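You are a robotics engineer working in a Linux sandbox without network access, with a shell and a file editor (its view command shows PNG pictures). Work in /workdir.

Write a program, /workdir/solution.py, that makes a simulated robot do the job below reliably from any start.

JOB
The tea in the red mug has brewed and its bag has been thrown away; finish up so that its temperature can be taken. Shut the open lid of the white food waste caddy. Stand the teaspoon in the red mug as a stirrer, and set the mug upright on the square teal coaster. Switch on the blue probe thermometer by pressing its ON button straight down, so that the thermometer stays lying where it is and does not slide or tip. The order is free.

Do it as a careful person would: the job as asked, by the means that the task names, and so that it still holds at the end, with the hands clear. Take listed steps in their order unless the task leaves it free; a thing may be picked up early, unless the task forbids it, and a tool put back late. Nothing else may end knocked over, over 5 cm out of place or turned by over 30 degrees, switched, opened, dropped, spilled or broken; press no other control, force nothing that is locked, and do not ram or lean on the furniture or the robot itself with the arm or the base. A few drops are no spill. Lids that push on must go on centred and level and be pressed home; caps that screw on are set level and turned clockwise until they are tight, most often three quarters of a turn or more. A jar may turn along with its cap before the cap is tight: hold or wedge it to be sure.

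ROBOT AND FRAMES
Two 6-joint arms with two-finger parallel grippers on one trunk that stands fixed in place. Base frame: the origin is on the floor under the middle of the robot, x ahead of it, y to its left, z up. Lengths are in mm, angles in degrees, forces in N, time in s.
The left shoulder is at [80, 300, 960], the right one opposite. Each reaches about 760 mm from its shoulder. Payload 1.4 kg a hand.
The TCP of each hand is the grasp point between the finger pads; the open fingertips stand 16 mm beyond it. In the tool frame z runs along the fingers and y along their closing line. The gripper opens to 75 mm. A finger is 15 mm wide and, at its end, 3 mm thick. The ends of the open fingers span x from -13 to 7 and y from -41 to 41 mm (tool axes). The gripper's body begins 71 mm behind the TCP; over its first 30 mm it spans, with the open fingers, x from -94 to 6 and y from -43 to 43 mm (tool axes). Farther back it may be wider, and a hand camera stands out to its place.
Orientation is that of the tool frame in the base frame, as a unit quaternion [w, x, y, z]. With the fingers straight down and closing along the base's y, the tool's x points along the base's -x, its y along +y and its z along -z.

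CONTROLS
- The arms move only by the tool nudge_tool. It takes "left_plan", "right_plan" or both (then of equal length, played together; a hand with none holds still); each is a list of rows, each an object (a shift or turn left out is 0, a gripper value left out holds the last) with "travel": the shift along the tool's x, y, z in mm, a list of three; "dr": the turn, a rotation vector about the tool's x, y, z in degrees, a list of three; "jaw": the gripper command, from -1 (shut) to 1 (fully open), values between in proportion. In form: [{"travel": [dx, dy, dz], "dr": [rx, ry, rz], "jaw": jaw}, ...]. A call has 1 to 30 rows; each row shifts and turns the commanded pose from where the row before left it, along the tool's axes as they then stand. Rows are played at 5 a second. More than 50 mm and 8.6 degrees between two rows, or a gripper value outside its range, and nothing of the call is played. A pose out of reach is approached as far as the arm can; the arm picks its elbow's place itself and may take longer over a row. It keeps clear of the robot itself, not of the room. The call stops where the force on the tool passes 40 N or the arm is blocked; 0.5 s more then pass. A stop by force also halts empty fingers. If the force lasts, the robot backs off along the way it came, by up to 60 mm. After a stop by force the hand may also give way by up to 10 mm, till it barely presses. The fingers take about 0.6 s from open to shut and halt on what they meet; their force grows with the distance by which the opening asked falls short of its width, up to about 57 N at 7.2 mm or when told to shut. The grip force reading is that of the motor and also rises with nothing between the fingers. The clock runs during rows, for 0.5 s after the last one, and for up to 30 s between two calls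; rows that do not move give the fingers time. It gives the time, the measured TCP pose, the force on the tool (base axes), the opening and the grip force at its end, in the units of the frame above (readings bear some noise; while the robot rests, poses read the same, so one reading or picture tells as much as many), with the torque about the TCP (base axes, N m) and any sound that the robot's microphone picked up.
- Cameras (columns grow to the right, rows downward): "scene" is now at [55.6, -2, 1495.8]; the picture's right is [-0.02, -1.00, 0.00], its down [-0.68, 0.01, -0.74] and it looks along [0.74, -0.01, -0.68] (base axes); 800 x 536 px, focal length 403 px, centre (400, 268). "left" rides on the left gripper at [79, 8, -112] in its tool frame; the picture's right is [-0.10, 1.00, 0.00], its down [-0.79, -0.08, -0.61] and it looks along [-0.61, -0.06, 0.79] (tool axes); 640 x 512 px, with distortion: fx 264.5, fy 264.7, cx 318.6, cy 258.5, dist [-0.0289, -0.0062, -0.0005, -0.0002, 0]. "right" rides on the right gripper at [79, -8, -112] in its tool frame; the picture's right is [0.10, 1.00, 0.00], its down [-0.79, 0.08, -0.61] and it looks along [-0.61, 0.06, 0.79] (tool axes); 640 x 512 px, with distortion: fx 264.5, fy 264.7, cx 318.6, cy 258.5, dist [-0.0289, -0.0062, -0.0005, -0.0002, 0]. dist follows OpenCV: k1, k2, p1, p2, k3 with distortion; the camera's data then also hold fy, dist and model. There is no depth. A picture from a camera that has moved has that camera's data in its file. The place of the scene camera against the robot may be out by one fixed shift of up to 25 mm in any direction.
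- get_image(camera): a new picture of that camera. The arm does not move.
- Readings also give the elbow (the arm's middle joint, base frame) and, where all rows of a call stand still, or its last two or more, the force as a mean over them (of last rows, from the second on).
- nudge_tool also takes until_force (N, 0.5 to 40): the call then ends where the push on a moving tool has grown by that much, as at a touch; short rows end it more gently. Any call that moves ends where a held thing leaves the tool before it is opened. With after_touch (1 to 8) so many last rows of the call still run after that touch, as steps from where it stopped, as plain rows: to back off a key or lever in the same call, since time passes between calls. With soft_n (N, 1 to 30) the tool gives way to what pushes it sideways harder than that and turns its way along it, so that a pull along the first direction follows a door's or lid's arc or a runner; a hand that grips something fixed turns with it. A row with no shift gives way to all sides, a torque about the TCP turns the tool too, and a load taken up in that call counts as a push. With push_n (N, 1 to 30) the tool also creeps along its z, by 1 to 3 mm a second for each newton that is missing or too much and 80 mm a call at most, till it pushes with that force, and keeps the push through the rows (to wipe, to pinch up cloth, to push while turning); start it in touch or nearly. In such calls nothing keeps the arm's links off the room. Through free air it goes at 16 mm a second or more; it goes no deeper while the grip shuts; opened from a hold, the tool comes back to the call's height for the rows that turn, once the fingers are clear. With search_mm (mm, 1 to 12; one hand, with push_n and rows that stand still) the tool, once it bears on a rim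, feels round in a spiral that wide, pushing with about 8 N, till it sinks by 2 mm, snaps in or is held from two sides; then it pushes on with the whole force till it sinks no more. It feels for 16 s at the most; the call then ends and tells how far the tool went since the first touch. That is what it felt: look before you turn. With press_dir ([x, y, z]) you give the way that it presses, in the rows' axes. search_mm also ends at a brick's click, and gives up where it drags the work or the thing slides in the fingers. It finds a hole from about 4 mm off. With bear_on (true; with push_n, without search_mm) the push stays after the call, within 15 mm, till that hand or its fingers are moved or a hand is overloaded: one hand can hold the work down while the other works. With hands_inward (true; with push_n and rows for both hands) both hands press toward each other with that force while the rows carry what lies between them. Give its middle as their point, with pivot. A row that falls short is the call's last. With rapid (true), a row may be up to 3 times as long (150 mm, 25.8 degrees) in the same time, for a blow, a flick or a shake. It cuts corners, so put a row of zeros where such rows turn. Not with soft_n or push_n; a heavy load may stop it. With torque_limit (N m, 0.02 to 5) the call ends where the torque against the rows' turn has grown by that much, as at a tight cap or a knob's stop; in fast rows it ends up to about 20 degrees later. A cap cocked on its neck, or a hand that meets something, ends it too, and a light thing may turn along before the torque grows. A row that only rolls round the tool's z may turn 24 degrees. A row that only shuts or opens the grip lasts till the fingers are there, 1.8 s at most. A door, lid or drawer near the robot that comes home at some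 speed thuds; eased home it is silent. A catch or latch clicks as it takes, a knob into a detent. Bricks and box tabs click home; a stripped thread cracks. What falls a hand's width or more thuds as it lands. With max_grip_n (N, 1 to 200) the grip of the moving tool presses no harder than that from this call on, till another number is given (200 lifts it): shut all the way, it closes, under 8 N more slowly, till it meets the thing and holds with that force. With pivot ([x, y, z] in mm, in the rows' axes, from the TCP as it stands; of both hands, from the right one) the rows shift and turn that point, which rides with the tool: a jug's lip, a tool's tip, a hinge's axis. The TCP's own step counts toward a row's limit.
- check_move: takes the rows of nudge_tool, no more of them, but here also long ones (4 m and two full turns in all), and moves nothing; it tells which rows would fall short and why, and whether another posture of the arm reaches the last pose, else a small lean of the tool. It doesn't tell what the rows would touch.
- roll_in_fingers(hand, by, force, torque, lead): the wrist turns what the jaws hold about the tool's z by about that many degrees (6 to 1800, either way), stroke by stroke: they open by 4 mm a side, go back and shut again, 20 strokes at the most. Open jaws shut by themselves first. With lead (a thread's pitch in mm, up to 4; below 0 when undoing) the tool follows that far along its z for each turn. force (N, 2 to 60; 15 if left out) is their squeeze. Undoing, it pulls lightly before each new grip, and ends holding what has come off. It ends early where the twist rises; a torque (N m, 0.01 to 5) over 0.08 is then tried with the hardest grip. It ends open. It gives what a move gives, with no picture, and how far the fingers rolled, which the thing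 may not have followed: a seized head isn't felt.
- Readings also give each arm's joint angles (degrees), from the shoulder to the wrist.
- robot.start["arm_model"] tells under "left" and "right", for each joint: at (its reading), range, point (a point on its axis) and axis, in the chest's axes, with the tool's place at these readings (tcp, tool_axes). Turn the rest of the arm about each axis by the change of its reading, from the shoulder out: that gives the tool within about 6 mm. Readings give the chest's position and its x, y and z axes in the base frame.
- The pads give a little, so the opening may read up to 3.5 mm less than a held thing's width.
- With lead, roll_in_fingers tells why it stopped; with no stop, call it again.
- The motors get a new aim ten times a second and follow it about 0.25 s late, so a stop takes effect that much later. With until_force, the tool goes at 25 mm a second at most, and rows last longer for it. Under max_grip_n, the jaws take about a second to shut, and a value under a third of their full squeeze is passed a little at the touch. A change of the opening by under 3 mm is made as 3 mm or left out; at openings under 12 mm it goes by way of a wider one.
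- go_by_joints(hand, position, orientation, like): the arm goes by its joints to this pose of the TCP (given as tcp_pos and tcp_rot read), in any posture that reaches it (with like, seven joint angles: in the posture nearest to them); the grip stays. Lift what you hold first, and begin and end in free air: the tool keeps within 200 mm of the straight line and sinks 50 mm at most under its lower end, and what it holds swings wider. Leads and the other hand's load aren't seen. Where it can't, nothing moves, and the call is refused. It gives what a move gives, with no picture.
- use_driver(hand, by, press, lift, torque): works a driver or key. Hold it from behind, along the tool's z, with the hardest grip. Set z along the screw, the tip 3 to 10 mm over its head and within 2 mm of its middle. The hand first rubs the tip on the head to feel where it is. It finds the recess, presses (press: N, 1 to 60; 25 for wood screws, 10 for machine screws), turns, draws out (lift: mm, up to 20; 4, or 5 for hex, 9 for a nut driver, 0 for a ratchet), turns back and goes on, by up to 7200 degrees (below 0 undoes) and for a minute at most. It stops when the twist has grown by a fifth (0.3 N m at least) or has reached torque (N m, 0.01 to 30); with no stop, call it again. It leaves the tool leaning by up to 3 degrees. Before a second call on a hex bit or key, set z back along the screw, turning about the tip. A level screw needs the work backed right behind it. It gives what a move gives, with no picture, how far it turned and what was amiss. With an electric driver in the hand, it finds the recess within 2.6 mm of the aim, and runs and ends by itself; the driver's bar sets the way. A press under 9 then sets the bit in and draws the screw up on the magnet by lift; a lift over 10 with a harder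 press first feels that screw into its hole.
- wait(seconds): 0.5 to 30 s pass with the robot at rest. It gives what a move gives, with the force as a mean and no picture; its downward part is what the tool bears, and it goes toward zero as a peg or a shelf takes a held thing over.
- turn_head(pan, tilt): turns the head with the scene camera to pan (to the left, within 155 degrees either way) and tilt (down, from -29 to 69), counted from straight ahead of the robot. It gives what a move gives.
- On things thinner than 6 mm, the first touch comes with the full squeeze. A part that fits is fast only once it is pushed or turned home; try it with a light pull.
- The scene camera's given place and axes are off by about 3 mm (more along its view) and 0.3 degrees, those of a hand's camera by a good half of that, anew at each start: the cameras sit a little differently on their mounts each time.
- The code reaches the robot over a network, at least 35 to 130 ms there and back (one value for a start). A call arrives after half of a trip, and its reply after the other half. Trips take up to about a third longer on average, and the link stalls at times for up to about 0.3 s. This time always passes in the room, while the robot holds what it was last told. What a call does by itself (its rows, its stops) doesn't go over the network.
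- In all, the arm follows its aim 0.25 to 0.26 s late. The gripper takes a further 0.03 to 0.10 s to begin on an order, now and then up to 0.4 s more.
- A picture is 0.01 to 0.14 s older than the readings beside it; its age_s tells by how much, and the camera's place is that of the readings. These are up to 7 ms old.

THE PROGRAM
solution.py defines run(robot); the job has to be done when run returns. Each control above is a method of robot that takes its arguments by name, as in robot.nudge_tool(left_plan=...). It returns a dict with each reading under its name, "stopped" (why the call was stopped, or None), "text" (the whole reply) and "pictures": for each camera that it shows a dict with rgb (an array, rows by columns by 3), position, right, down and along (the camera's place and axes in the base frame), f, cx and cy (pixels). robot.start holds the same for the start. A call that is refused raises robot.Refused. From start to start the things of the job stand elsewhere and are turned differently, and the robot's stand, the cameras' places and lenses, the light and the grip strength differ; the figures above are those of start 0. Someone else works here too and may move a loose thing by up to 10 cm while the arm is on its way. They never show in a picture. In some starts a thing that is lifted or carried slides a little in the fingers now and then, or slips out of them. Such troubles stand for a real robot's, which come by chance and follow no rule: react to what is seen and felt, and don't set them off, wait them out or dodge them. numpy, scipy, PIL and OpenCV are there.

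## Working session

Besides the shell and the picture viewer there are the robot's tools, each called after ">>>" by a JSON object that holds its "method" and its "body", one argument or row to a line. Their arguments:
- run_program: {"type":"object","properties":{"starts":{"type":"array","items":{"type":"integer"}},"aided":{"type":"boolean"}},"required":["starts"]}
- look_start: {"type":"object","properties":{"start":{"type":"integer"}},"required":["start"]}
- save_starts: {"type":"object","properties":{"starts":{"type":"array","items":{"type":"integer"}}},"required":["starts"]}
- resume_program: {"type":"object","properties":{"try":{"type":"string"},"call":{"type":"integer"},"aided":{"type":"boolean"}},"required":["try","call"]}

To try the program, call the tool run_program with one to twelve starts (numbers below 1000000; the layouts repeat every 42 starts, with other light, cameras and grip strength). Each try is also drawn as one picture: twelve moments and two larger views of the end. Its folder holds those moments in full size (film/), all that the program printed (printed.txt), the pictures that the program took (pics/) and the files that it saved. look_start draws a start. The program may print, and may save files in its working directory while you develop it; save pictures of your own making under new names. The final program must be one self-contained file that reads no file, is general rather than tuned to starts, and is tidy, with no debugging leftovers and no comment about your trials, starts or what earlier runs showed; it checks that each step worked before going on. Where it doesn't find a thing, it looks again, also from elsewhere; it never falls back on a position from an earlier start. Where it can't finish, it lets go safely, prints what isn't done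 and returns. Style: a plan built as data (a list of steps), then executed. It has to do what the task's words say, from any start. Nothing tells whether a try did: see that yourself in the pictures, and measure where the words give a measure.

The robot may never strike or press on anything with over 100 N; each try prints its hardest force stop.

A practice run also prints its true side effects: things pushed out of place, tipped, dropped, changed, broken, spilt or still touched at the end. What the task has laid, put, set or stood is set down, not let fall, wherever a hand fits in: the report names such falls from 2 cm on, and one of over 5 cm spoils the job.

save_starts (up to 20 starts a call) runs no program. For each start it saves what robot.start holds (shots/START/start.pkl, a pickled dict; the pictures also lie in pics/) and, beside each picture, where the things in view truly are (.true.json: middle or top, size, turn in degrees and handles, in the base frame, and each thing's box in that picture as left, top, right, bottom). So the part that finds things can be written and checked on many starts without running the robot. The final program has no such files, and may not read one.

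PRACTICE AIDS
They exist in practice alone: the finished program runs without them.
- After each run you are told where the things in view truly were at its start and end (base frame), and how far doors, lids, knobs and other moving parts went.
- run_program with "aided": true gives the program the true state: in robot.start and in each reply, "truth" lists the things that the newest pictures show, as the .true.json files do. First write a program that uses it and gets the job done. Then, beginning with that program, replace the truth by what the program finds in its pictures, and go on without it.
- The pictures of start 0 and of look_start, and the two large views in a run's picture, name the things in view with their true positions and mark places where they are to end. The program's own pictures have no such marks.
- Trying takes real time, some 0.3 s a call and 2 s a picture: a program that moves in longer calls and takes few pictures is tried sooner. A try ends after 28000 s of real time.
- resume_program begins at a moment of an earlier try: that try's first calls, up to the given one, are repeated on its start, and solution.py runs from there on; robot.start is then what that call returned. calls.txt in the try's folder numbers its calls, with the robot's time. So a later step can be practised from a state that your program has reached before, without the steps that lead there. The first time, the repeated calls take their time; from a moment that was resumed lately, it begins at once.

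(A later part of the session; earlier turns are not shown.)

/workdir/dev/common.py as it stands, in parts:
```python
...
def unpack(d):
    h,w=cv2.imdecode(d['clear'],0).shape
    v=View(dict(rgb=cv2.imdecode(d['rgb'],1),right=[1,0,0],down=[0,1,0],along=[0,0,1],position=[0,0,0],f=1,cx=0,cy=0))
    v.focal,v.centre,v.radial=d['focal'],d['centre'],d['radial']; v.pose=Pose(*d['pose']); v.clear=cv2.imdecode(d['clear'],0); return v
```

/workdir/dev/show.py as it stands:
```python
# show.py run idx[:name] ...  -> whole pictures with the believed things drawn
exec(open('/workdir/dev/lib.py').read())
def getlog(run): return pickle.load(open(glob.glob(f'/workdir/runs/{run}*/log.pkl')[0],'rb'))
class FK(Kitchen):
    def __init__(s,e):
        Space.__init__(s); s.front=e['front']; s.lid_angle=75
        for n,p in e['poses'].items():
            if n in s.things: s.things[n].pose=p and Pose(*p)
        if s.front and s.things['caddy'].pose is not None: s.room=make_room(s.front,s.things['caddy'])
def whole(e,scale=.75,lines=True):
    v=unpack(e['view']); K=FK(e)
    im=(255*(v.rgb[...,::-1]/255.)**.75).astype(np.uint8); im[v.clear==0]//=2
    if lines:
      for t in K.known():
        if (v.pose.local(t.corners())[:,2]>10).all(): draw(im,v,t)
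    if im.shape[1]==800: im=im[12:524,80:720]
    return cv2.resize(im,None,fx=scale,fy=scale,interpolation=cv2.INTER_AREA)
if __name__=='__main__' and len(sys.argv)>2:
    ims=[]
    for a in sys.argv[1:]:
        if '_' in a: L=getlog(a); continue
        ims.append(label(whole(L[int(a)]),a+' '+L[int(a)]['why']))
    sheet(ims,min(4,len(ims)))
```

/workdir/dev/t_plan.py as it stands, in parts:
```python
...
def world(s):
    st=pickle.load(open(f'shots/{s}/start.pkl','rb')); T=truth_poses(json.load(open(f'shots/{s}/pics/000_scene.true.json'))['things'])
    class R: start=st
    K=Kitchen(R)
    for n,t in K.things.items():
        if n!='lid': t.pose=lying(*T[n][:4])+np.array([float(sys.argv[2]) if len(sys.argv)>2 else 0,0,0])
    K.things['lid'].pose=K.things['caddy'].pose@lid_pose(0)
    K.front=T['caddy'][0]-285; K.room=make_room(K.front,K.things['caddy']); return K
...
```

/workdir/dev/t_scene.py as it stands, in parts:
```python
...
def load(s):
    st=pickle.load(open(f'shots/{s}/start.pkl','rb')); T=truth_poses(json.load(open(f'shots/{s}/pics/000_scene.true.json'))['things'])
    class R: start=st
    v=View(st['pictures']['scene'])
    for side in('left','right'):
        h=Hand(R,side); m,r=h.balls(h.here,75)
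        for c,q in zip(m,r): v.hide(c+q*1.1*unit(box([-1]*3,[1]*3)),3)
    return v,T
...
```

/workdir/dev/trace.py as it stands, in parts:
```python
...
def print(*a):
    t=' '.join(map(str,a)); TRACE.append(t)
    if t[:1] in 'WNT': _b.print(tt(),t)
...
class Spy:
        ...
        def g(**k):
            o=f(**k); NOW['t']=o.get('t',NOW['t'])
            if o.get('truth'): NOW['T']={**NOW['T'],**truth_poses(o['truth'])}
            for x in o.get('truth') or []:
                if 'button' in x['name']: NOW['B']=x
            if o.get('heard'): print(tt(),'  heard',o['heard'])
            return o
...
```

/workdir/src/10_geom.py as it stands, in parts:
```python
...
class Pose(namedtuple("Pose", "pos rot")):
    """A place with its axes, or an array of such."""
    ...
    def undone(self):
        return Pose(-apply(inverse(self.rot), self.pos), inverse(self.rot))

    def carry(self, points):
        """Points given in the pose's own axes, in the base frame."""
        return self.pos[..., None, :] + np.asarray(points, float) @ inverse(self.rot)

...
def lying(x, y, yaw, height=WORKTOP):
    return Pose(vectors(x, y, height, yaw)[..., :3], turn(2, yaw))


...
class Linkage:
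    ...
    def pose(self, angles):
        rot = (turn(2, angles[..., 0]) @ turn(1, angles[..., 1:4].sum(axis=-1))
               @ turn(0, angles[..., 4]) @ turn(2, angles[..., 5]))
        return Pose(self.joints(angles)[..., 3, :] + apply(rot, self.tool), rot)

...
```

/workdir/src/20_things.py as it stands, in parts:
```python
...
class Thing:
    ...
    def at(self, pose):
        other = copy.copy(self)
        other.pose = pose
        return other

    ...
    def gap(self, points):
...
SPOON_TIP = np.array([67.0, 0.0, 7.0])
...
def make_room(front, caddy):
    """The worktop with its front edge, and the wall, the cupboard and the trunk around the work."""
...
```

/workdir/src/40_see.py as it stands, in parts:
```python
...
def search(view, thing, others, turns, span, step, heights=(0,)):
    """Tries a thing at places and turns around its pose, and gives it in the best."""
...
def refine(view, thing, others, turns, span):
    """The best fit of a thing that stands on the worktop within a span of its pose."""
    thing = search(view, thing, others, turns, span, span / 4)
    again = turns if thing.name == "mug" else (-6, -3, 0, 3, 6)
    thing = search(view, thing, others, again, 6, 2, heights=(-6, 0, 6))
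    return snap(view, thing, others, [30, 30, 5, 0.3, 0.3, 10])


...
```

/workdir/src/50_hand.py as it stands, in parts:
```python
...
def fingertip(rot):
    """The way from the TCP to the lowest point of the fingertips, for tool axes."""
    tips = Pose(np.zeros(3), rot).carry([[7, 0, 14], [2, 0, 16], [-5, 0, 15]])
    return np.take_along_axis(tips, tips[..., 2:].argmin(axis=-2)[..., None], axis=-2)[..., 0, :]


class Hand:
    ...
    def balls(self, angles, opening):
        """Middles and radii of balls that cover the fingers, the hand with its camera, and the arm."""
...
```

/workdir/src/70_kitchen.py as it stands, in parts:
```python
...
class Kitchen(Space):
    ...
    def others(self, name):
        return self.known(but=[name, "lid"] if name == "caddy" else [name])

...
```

View /tmp/s.png

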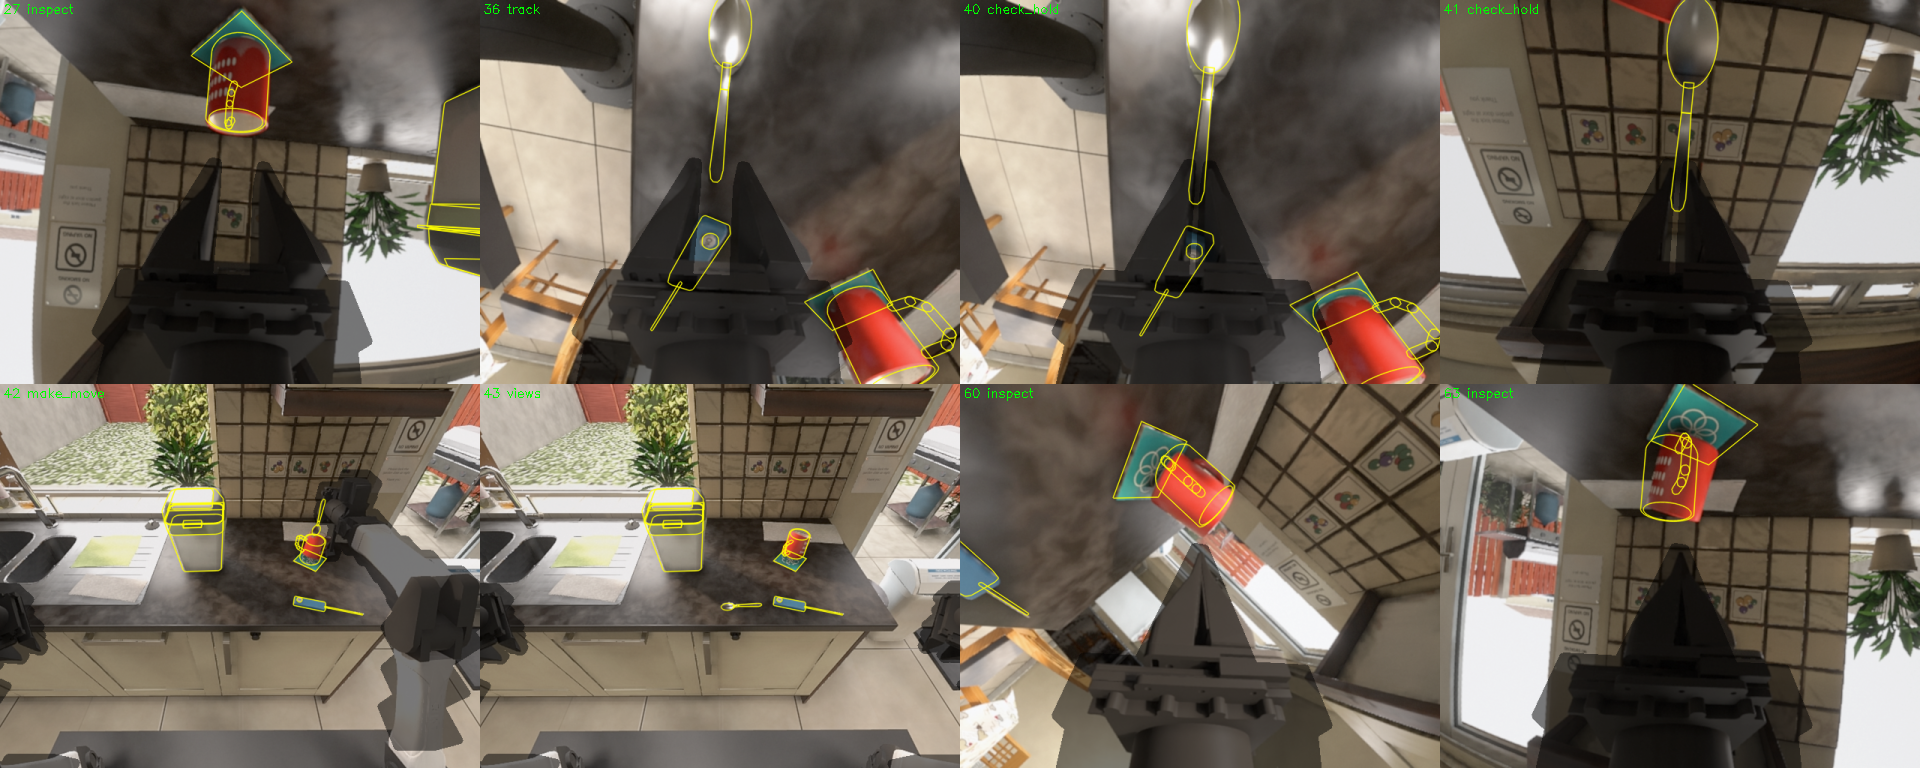

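```bash
cd /workdir && cat > dev/t_path.py <<'E'
import sys; args=sys.argv[1:]; sys.argv=sys.argv[:1]
exec(open('/workdir/dev/t_plan.py').read())
run,i=args[0],int(args[1])
L=pickle.load(open(f'runs/{run}/log.pkl','rb')); e=L[i]; K=world(0)
for n,p in e['poses'].items(): K.things[n].pose=p and Pose(*p)
K.front=e['front']; K.room=make_room(K.front,K.things['caddy'])
for A in [a for a in pickle.load(open(f'runs/{run}/aims.pkl','rb')) if a['n']==i+1]:
    h=K.hands[A['side']=='right']; h.errors,h.offset,h.here=A['errors'],A['offset'],A['here']; h.opening=A['opening']
    print(A['why'],len(A['aims']),h.offset,'after',(A['after']-A['aims'][-1]).round(1))
    th=K.things[e['load']] if e['load'] else None
    if th: hold=Pose(*e['tool']).undone()@th.pose
    T=e['T']['mug']; mug=K.things['mug']; true=mug.at(lying(T[0],T[1],T[2],T[3]))
    print(mug.pose.pos,true.pose.pos)
    for a in A['aims']:
        m,r=h.balls(a,h.opening); g=mug.gap(m)-r; g2=true.gap(m)-r
        s=''
        if th:
            P=h.pose(a)@hold; b=P.carry(th.balls[:,:3]); gs=mug.gap(b)-th.balls[:,3]; s=f'load {gs.min():.0f} true {(true.gap(b)-th.balls[:,3]).min():.0f} tip {P.carry([SPOON_TIP])[0].round()}'
        print(a.round(),h.pose(a).pos.round(),f'hand {g.min():.0f} ball {g.argmin()} {m[g.argmin()].round()} true {g2.min():.0f}',s)
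E
python dev/t_path.py 032_start86 40; python - <<'E'
exec(open('/workdir/dev/show.py').read().split("if __name__")[0])
L=getlog('032_start86')
for i in (36,39):
    e=L[i]; v=unpack(e['view']); K=FK(e); f=refine(v,K.things['spoon'],K.others('spoon'),(-6,0,6),20); print(f.support,f.pose.pos,K.things['spoon'].pose.pos,e['T']['spoon'])
E
```

```text
['make_move', 'bring', 'travel', 'follow'] 23 [-8.3  3.  -7.4] after [ 0.5 -0.4 -0.9  1.5 -0.8  0.6]
[ 730.7 -271.8  906. ] [ 723.7 -269.9  906. ]
[ 16.  42.  44.  89. -10. 100.] [ 502. -106.  951.] hand 145 ball 12 [ 534. -189. 1025.] true 138 load 225 true 218 tip [490.   3. 941.]
[16. 41. 44. 88. -9. 98.] [ 503. -109.  956.] hand 144 ball 12 [ 536. -190. 1031.] true 137 load 221 true 214 tip [488.  -0. 946.]
[15. 40. 45. 86. -9. 95.] [ 505. -113.  963.] hand 143 ball 12 [ 538. -192. 1040.] true 136 load 217 true 210 tip [485.  -4. 951.]
[15. 38. 46. 85. -8. 92.] [ 508. -116.  970.] hand 143 ball 12 [ 540. -193. 1049.] true 136 load 211 true 205 tip [484.  -9. 957.]
[15. 36. 47. 82. -7. 88.] [ 511. -120.  979.] hand 143 ball 12 [ 543. -195. 1060.] true 137 load 205 true 198 tip [482. -14. 963.]
[14. 35. 48. 80. -7. 84.] [ 516. -124.  988.] hand 145 ball 12 [ 546. -196. 1073.] true 139 load 198 true 191 tip [482. -20. 969.]
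[14. 33. 49. 77. -6. 80.] [ 521. -128.  998.] hand 148 ball 12 [ 549. -197. 1086.] true 142 load 190 true 183 tip [483. -27. 975.]
[14. 31. 50. 74. -5. 76.] [ 528. -132. 1009.] hand 152 ball 12 [ 553. -198. 1100.] true 146 load 181 true 174 tip [487. -34. 980.]
[13. 30. 51. 71. -4. 71.] [ 537. -136. 1020.] hand 158 ball 12 [ 557. -198. 1115.] true 152 load 171 true 164 tip [492. -41. 985.]
[13. 28. 51. 67. -3. 67.] [ 547. -141. 1032.] hand 161 ball 4 [ 561. -189. 1099.] true 155 load 161 true 155 tip [500. -50. 990.]
[13. 27. 52. 63. -3. 62.] [ 558. -146. 1044.] hand 162 ball 9 [ 550. -210. 1097.] true 156 load 152 true 146 tip [511. -60. 994.]
[12. 26. 52. 58. -2. 56.] [ 571. -152. 1056.] hand 156 ball 5 [ 572. -155. 1045.] true 150 load 143 true 137 tip [524. -71. 997.]
[12. 26. 53. 54. -1. 51.] [ 585. -159. 1067.] hand 144 ball 5 [ 587. -163. 1057.] true 138 load 136 true 130 tip [ 541.  -84. 1000.]
[11. 26. 53. 49. -0. 46.] [ 600. -168. 1079.] hand 133 ball 5 [ 603. -172. 1069.] true 128 load 130 true 125 tip [ 560.  -98. 1003.]
[10. 26. 53. 44.  0. 40.] [ 616. -177. 1083.] hand 119 ball 5 [ 621. -182. 1074.] true 114 load 120 true 116 tip [ 581. -114.  999.]
[ 9. 27. 53. 39.  1. 34.] [ 634. -188. 1089.] hand 107 ball 5 [ 639. -193. 1080.] true 103 load 110 true 105 tip [ 604. -132.  998.]
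[ 8. 28. 52. 34.  1. 29.] [ 651. -200. 1101.] hand 104 ball 5 [ 657. -205. 1094.] true 101 load 93 true 87 tip [ 629. -152. 1004.]
[ 8. 29. 52. 30.  2. 23.] [ 667. -213. 1107.] hand 101 ball 5 [ 673. -219. 1101.] true 99 load 65 true 59 tip [ 651. -174. 1005.]
[ 7. 30. 51. 25.  2. 18.] [ 681. -227. 1112.] hand 101 ball 5 [ 688. -233. 1107.] true 100 load 38 true 33 tip [ 672. -197. 1006.]
[ 6. 32. 51. 21.  3. 13.] [ 694. -241. 1115.] hand 104 ball 5 [ 702. -248. 1111.] true 104 load 16 true 13 tip [ 692. -219. 1007.]
[ 5. 33. 51. 17.  3.  8.] [ 706. -254. 1117.] hand 106 ball 5 [ 713. -261. 1113.] true 106 load 9 true 9 tip [ 708. -241. 1007.]
[ 4. 34. 50. 14.  3.  4.] [ 715. -266. 1118.] hand 103 ball 15 [ 580. -267. 1056.] true 97 load 10 true 10 tip [ 722. -260. 1008.]
[ 3. 36. 50. 12.  4.  1.] [ 722. -276. 1118.] hand 94 ball 15 [ 588. -280. 1053.] true 88 load 10 true 10 tip [ 732. -276. 1008.]
0.7046197 [496.9 -59.6 890.1] [496.7 -64.8 900. ] (np.float64(493.0), np.float64(-63.0), 96.0, 900.0, 0)
0.6914348 [496.7 -57.9 888.2] [496.3 -65.1 900. ] (np.float64(493.0), np.float64(-63.0), 96.0, 900.0, 0)
```

```bash
cd /workdir && cut -c1-170 runs/032_start86/trace.txt | sed -n '62,100p'; cat > dev/t_touch.py <<'E'
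import sys; sys.argv=sys.argv[:1]
exec(open('/workdir/dev/t_plan.py').read())
import re
K=world(0); X=[]
for d in sorted(glob.glob('runs/029*')+glob.glob('runs/030*')+glob.glob('runs/032*')):
    tr=open(d+'/trace.txt').read()
    for A in pickle.load(open(d+'/aims.pkl','rb')):
        if A['why'][-3:]==['pick_up','exert','exert'] :
            h=K.hands[A['side']=='right']; h.errors,h.offset=A['errors'],A['offset']
            z=lambda a:(h.pose(a).pos+fingertip(h.pose(a).rot))[2]-900
            m=re.search(rf"#{A['n']} hold .* err \[(\S+), (\S+), (\S+)\] yaw \S+ tilt (\d+)/(\d+)",tr); k=re.search(rf"#{A['n']-1} track spoon . sup (\S+) dz (\S+)",tr)
            if m and k: X.append((z(A['here']),z(A['after']),z(A['aims'][-1]),int(m[3]),int(m[5]),float(k[1]),int(k[2])))
X=np.array(X); X=X[np.argsort(X[:,1])]; print('before after aim errz tilt sup dz'); print(X[[*range(6),*range(-12,0)]]); print(X.mean(0),X.std(0)); G=X[X[:,4]<4]; print(np.corrcoef(G[:,1],G[:,3])[0,1],len(G))
E
python dev/t_touch.py
```

```text
 530   #77 inspect mug r sup 0.58 dz -2 moved 20 err [50, -2, 17] yaw 156 tilt 0/25
 530   handle err [50, -2, 17] yaw 154 tilt 0/25
 530 MOVE mug right at [60. -0. 77.] p72 open 40 lifts True -> [ 729. -277.  906.] yaw -158 p72 final True e33/75
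 534   #78 track coaster r sup 0.98 dz 2 moved 4 err [7, -1, 0] yaw -0 tilt 0/0
While trying to set the mug on the coaster: the mug is not where it was
 551   #81 inspect coaster r sup 0.98 dz 1 moved 1 err [7, -2, 0] yaw -0 tilt 0/0
 553   #82 inspect mug r sup 0.59 dz -2 moved 5 err [51, -8, 17] yaw 153 tilt 0/25
 553   handle err [51, -8, 17] yaw 154 tilt 0/25
 553 MOVE mug right at [60. -0. 77.] p72 open 40 lifts True -> [ 730. -273.  906.] yaw -158 p72 final True e34/75
While trying to set the mug on the coaster: the mug is not where it was
 571   #85 inspect coaster r sup 0.97 dz 3 moved 0 err [7, -2, 0] yaw -0 tilt 0/0
 573   #86 inspect mug r sup 0.61 dz -2 moved 2 err [49, -7, 17] yaw 155 tilt 0/25
 573   handle err [49, -7, 17] yaw 154 tilt 0/25
 573 MOVE mug right at [60. -0. 77.] p72 open 40 lifts True -> [ 730. -273.  906.] yaw -158 p72 final True e34/74
While trying to set the mug on the coaster: the mug is not where it was
 591   #89 inspect spoon r sup 0.96 dz 3 moved 0 err [4, -2, 0] yaw 0 tilt 0/0
 591 MOVE spoon right at [-44.  -0.  16.] p10 open 30 lifts True -> [ 793. -292.  973.] yaw -0 p88 final True e45/55
 599   #90 track spoon r sup 0.76 dz -1 moved 3 err [4, -6, 0] yaw -0 tilt 0/0
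 610   #91 hold w 11.4 sup 0.89 shift [ 2. -1. -2.] turn [-1. -1.  1.] z 926 err [3, -5, 0] yaw -0 tilt 1/2
 616   #92 hold w 11.4 sup 0.83 shift [ 0. -0. -0.] turn [-0. -0. -0.] z 1068 err [8, -6, 73] yaw -3 tilt 97/96
 616   #93 glance mug S sup 0.84 dz -12 moved 53 err [12, -3, 0] yaw 167 tilt 0/0
While trying to stand the teaspoon in the mug: the mug is not where it was
 648   #95 inspect spoon r sup 0.93 dz 2 moved 3 err [3, -2, 0] yaw 0 tilt 0/0
 648 MOVE spoon right at [-44.  -0.  16.] p10 open 30 lifts True -> [ 732. -268.  979.] yaw -107 p80 final True e44/67
While trying to stand the teaspoon in the mug: the mug is not where it was
 666   #98 inspect spoon r sup 0.93 dz 1 moved 0 err [3, -2, 0] yaw 0 tilt 0/0
 666 MOVE spoon right at [-44.  -0.  16.] p10 open 30 lifts True -> [ 732. -269.  979.] yaw -117 p80 final True e44/68
While trying to stand the teaspoon in the mug: the mug is not where it was
 683   #101 inspect spoon r sup 0.93 dz -0 moved 0 err [3, -2, 0] yaw 0 tilt 0/0
 683 MOVE spoon right at [-46.   0.  16.] p20 open 30 lifts True -> [ 729. -269.  979.] yaw -0 p78 final True e49/69
While trying to stand the teaspoon in the mug: the mug is not where it was
Not done: set the mug on the coaster; stand the teaspoon in the mug
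{'name': 'probe thermometer button', 'centre': [505.0, -184.0, 918.0], 'handles': [[505.0, -184.0, 921.0]], 'moves': 'slides', 'axis': [0.0, 0.0, -1.0], 'now': -0.0, 'shu
 694 END 103 cpu 123 real 1877
before after aim errz tilt sup dz
[[  1.1  -5.5 -16.3  -2.    1.    0.9   1. ]
 [  1.8  -4.  -14.4  -4.    0.    0.9   2. ]
 [ -1.   -3.9  -8.   -2.    1.    1.   -1. ]
 [ -1.8  -3.2 -12.8  -2.    0.    0.9   0. ]
 [ -2.1  -2.9 -20.   -1.    1.    0.9   7. ]
 [  2.6  -2.6  -8.4   0.    1.    0.9   0. ]
 [  1.7   1.1 -15.2   4.    3.    1.    1. ]
 [  2.1   1.1 -22.7   4.    0.    0.8   3. ]
 [  2.2   1.1 -16.9   3.    1.    0.9   1. ]
 [  1.5   1.2 -16.2   0.   12.    0.9   1. ]
 [  1.9   1.2 -15.5   3.    2.    0.9   0. ]
 [  1.7   1.3 -13.6  14.   12.    0.9  -1. ]
 [  2.4   2.  -13.5   0.    1.    0.8   0. ]
 [  3.6   2.8 -17.3   1.    0.    0.8  -2. ]
 [  4.7   3.6 -23.1   4.    4.    0.8   4. ]
 [  5.3   4.4 -12.6   5.    3.    0.9   4. ]
 [  9.7   8.5 -18.4   5.    1.    0.8  -8. ]
 [ 10.2   9.5 -15.7  10.    1.    0.8 -12. ]]
[  1.4  -0.2 -14.7   1.5   1.7   0.9   0.3] [2.2 2.3 3.7 4.2 2.9 0.1 2.7]
0.7698267095194656 57
```

```bash
cd /workdir && ls && wc -l src/*.py && cat src/90_job.py
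```

```text
build.sh
dev
old
pics
runs
shots
solution.py
src
start0
tabl.py
  203 src/10_geom.py
  153 src/20_things.py
  107 src/30_view.py
  243 src/40_see.py
  186 src/50_hand.py
  138 src/60_plan.py
  217 src/70_kitchen.py
  221 src/80_handling.py
  289 src/90_job.py
 1757 total


# ---------------------------------------------------------------- the steps

def arms_are_calibrated(kitchen):
    return len(kitchen.lookouts) == len(kitchen.hands)


def calibrate_arms(kitchen):
    for hand in kitchen.hands:
        if hand not in kitchen.lookouts:
            kitchen.calibrate(hand)


def worktop_is_surveyed(kitchen):
    return bool(kitchen.room)


def survey_worktop(kitchen):
    """Finds the larger things and the worktop's edge, and makes the cameras agree on them."""
    kitchen.robot.turn_head(pan=0, tilt=45)
    kitchen.front = front_edge(kitchen.scene())
    kitchen.glance(kitchen.scene(), ["mug", "caddy", "coaster", "thermometer"])
    kitchen.overview("mug", "caddy")
    kitchen.align(kitchen.scene())
    for thing in kitchen.things.values():
        thing.pose = None
    view = kitchen.scene()
    kitchen.front = front_edge(view) + 7
    kitchen.glance(view, VANTAGES)
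    kitchen.overview("mug", "caddy")
    kitchen.room = make_room(kitchen.front, kitchen.things["caddy"])


def spoon_is_found(kitchen):
    return kitchen.spoon_found


def find_spoon(kitchen):
    spoon = kitchen.things["spoon"]
    try:
        kitchen.overview("spoon")
        view = kitchen.inspect("spoon")
        if refine(view, spoon, kitchen.others("spoon"), (0,), 4).support < 0.84 - 0.04 * kitchen.setbacks:
            kitchen.doubted["spoon"].append(spoon.pose)
            raise Trouble("what looked like the spoon does not from near by")
    except Trouble:
        spoon.pose = None
        raise
    kitchen.expect_stirrer(False)
    kitchen.spoon_found = True


def easiest(kitchen, tools, costs, touching):
    """The hand and the index of the cheapest among rows of tool poses, all of which it has to take."""
    totals = np.array([kitchen.strain(hand, tools, opening=0, touching=touching).max(axis=1) + costs
                       for hand in kitchen.hands])
    if not np.isfinite(totals).any():
        raise Trouble(f"cannot reach the {touching[0]}")
    side, index = np.unravel_index(totals.argmin(), totals.shape)
    return kitchen.hands[side], index


def hover_over(kitchen, spot, touching):
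    """Brings shut fingertips, as upright as they can be, over a spot; gives the hand and its axes."""
    heading, pitch, roll = grid(range(-90, 91, 6), range(8, 100, 3), (-60, -30, 0, 30, 60))
    rot = aimed(heading, pitch, roll)[:, None]
    tools = Pose(spot - fingertip(rot) + np.outer([0, 26], UP), np.repeat(rot, 2, axis=1))
    hand, index = easiest(kitchen, tools, pitch / 8 + np.abs(roll) / 60, touching)
    hand.set_jaws(0)
    kitchen.reach(hand, tools.pick((index, 1)))
    hand.way_out = 30 * UP
    return hand, rot[index, 0]


def press_down(hand, rot, spot, forces):
    """Presses once, straight down on a spot, harder and harder until just past a click."""
    tool = Pose(spot - fingertip(rot), rot)
    hand.heard = ""
    for height in (14, 7):
        hand.go(tool + height * UP, step=4)
        if hand.settle(tool + height * UP) > 4:
            raise Trouble("the fingertips do not come to rest over their spot")
    hand.go(tool, step=1.5, force=-forces[0] * UP)
    for force in forces[1:]:
        clicked, miss = "click" in hand.heard, hand.pose().pos - tool.pos
        if norm(miss[:2]) > 7 or miss[2] < -12:
            raise Trouble("the fingertips have come off their spot")
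        hand.exert(-force * UP)
        if clicked:
            break
    hand.leave()


def lid_is_shut(kitchen):
    kitchen.overview("caddy")
    view, caddy, lid = kitchen.inspect("caddy"), kitchen.things["caddy"], kitchen.things["lid"]
    angle, support = lid_opening(view, lid, caddy)
    if support < 0.4:
        raise Trouble("cannot make out the lid")
    kitchen.lid_angle, lid.pose = angle, caddy.pose @ lid_pose(angle)
    return angle < 1.5


def pull_lid(kitchen):
    """Lays the shut fingers over the lid's tab and draws it down along its arc."""
    caddy, lid = kitchen.things["caddy"], kitchen.things["lid"]
    angles = np.linspace(kitchen.lid_angle, 0, int(kitchen.lid_angle / 8) + 2)
    heading, pitch = grid(range(-40, 41, 4), range(70, 120, 2))
    rot = aimed(heading[:, None], pitch[:, None] - 0.3 * (LID_OPEN - angles))
    arcs = Pose((caddy.pose @ lid_pose(angles)).carry([LID_TAB])[:, 0] - apply(rot, [9, 0, 4]), rot)
    above = np.outer(angles == angles[0], 14 * UP)
    hand, index = easiest(kitchen, arcs + above, pitch / 5 + np.abs(heading) / 40, ["lid", "caddy"])
    arc, back = arcs.pick(index), -along(heading[index])
    hand.set_jaws(0)
    kitchen.reach(hand, arc.pick(0) + (60 * back + 14 * UP))
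    hand.settle(arc.pick(0) + (60 * back + 14 * UP), within=3)
    view = hand.look()
    fix = snap(view, search(view, lid, [caddy], (0,), 18, 3, range(-12, 13, 3)), [caddy], [4, 4, 4, 0.3, 0.3, 0.3])
    if fix.support < 0.45:
        raise Trouble("the lid is not where it was")
    arc, hand.way_out = arc + (fix.pose.pos - lid.pose.pos), 45 * back + 20 * UP
    hand.go(arc.pick(0) + 14 * UP, step=10)
    hand.settle(arc.pick(0) + 14 * UP, within=2.5, tries=3)
    hand.go(arc.pick(0), step=4)
    hand.exert(-3 * UP)
    legs = [straight(arc.pick(i - 1), arc.pick(i), 6 if angles[i] > 12 else 1.2) for i in range(1, len(angles))]
    hand.follow(hand.angles(joined(legs)))
    hand.leave()


def shut_lid(kitchen):
    if kitchen.lid_angle > 12:
        pull_lid(kitchen)
    else:
        top = kitchen.things["lid"].pose.carry([LID_TOP])[0]
        press_down(*hover_over(kitchen, top, ["lid"]), top, [2, 4, 6])


def mug_is_on_coaster(kitchen):
    kitchen.overview("mug", "coaster")
    mug, coaster = kitchen.things["mug"], kitchen.things["coaster"]
    if apart(mug.pose, coaster.pose) > 60:
        kitchen.inspect("coaster")
    view = kitchen.inspect("mug")
    if apart(mug.pose, coaster.pose) < 60:
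        pose = kitchen.spot(view, "coaster")
        if pose is not None:
            kitchen.note("coaster", pose, view)
    if apart(mug.pose, coaster.pose) < min(10 + kitchen.shortfall + 3 * kitchen.setbacks + 10 * kitchen.stirred, OFF_COASTER):
        return True
    kitchen.find_handle(view)
    return False


def move_mug(kitchen):
    """Sets the mug on the coaster's middle, or a little short of it if the arms reach no farther."""
    mug, coaster, handling = kitchen.things["mug"], kitchen.things["coaster"], mug_handling()
    x, y, yaw = grid(coaster.pose.pos[0] - [0, 7, 14], coaster.pose.pos[1], np.arange(0, 360, 7.5))
    goals = lying(x, y, yaw, WORKTOP + COASTER_HEIGHT)
    goals = goals.pick(kitchen.room_for(mug, goals, but=["coaster"]) > 8)
    entries = np.tile(20 * UP, (len(goals.pos), 1))
    move = first_move(kitchen, mug, handling, goals, entries, (apart(goals, coaster.pose) / 6) ** 2)
    if move.final:
        kitchen.shortfall = apart(move.place, coaster.pose)
    make_move(kitchen, mug, handling, move, coaster)


def stirrer_is_seen(kitchen):
    """Whether the spoon is gone from the worktop, and the head or a hand sees its handle stand in the mug."""
    kitchen.overview("mug")
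    if kitchen.spot(kitchen.scene(), "spoon") is not None:
        return False
    places, spoon = [], kitchen.things["spoon"]
    for near in (False, True, True):
        view = kitchen.inspect("mug", avoid=places) if near else kitchen.scene()
        mug = kitchen.spot(view, "mug")
        if mug is not None and (covered_lining(view, mug) > 40 or near and stirrer_support(view, spoon, mug) > 0.5):
            return True
        places.append(view.pose.pos)
    return False


def spoon_is_in_mug(kitchen):
    spoon = kitchen.things["spoon"]
    if spoon.pose is None or spoon.pose.tilt > 40:
        kitchen.expect_stirrer(True)
        if stirrer_is_seen(kitchen):
            return True
    find_spoon(kitchen)
    return False


def move_spoon(kitchen):
    """Stands the spoon on the mug's floor, bowl down."""
    spoon, mug, handling = kitchen.things["spoon"], kitchen.things["mug"], spoon_handling()
    heading, lean = grid(range(-90, 91, 10), (-24, -16, -8, 0, 8, 16, 24))
    rot = aimed(heading, 90 - lean) @ aimed(180, 0).T
    aside = 43 * np.tan(np.radians(lean))[:, None] * along(heading)
    goals = Pose(mug.pose.pos + MUG_FLOOR * UP - aside - apply(rot, SPOON_TIP), rot)
    make_move(kitchen, spoon, handling, first_move(kitchen, spoon, handling, goals, aside + 104 * UP), mug)


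def thermometer_is_on(kitchen):
    return kitchen.switched_on


def press_button(kitchen):
    kitchen.overview("thermometer")
    kitchen.inspect("thermometer")
    thermometer = kitchen.things["thermometer"]
    hand, rot = hover_over(kitchen, thermometer.pose.carry([BUTTON])[0], ["thermometer", "worktop"])
    kitchen.track(hand, "thermometer")
    try:
        press_down(hand, rot, thermometer.pose.carry([BUTTON + [1, 0, 0]])[0], [3, 6, 9, 12, 16, 20, 25])
    finally:
        kitchen.switched_on = "click" in hand.heard


# ---------------------------------------------------------------- the plan

# A step's check looks whether its goal holds; until it does, the action is taken, so many times at the most.
Step = namedtuple("Step", "goal check action tries")

PREPARATION = [
    Step("calibrate the arms", arms_are_calibrated, calibrate_arms, 3),
    Step("survey the worktop", worktop_is_surveyed, survey_worktop, 3),
]
JOB = [
    Step("shut the caddy's lid", lid_is_shut, shut_lid, 5),
    Step("find the teaspoon", spoon_is_found, find_spoon, 4),
    Step("set the mug on the coaster", mug_is_on_coaster, move_mug, 7),
    Step("stand the teaspoon in the mug", spoon_is_in_mug, move_spoon, 8),
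    Step("switch on the thermometer", thermometer_is_on, press_button, 4),
]


def withdraw(kitchen):
    """Sets down whatever is still held, and takes both arms out of the way."""
    for _ in range(3):
        try:
            for hand in kitchen.hands:
                if hand.load and not hand.slipped:
                    lowest = hand.load[0].at(hand.pose() @ hand.load[1]).corners()[:, 2].min()
                    hand.go(hand.pose() + (WORKTOP - lowest) * UP, step=5, force=np.zeros(3))
                if hand.load:
                    let_go(hand, 32, 55 * UP)
                hand.leave()
            return kitchen.park()
        except Trouble as trouble:
            print(f"While withdrawing: {trouble}")


def carry_out(kitchen, step):
    """Takes a step until its check holds. It gives up early on a trouble that keeps coming back."""
    kitchen.setbacks, troubles = 0, []
    for remaining in range(step.tries, -1, -1):
        try:
            if step.check(kitchen):
                return True
            if remaining:
                step.action(kitchen)
        except (Trouble, kitchen.robot.Refused) as trouble:
            print(f"While trying to {step.goal}: {trouble}")
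            kitchen.setbacks += 1
            troubles.append(str(trouble))
            withdraw(kitchen)
            if troubles.count(troubles[-1]) == 4:
                break
    return False


def work_is_undisturbed(kitchen):
    """Whether a last look from the head finds the things where they were left, and the mug on its coaster."""
    before = {name: kitchen.things[name].pose for name in ("mug", "coaster", "caddy")}
    missing = kitchen.glance(kitchen.scene(), before)
    moved = [name for name, pose in before.items() if kitchen.things[name].pose is not pose]
    return not moved and set(missing) <= {"coaster"} and apart(before["mug"], before["coaster"]) < OFF_COASTER


def run(robot):
    kitchen, undone = Kitchen(robot), JOB
    if all(carry_out(kitchen, step) for step in PREPARATION):
        for _ in range(2):
            undone = [step for step in JOB if not carry_out(kitchen, step)]
            withdraw(kitchen)
            if not undone and work_is_undisturbed(kitchen):
                break
    print("Not done: " + "; ".join(step.goal for step in undone) if undone else "The job is done.")
```

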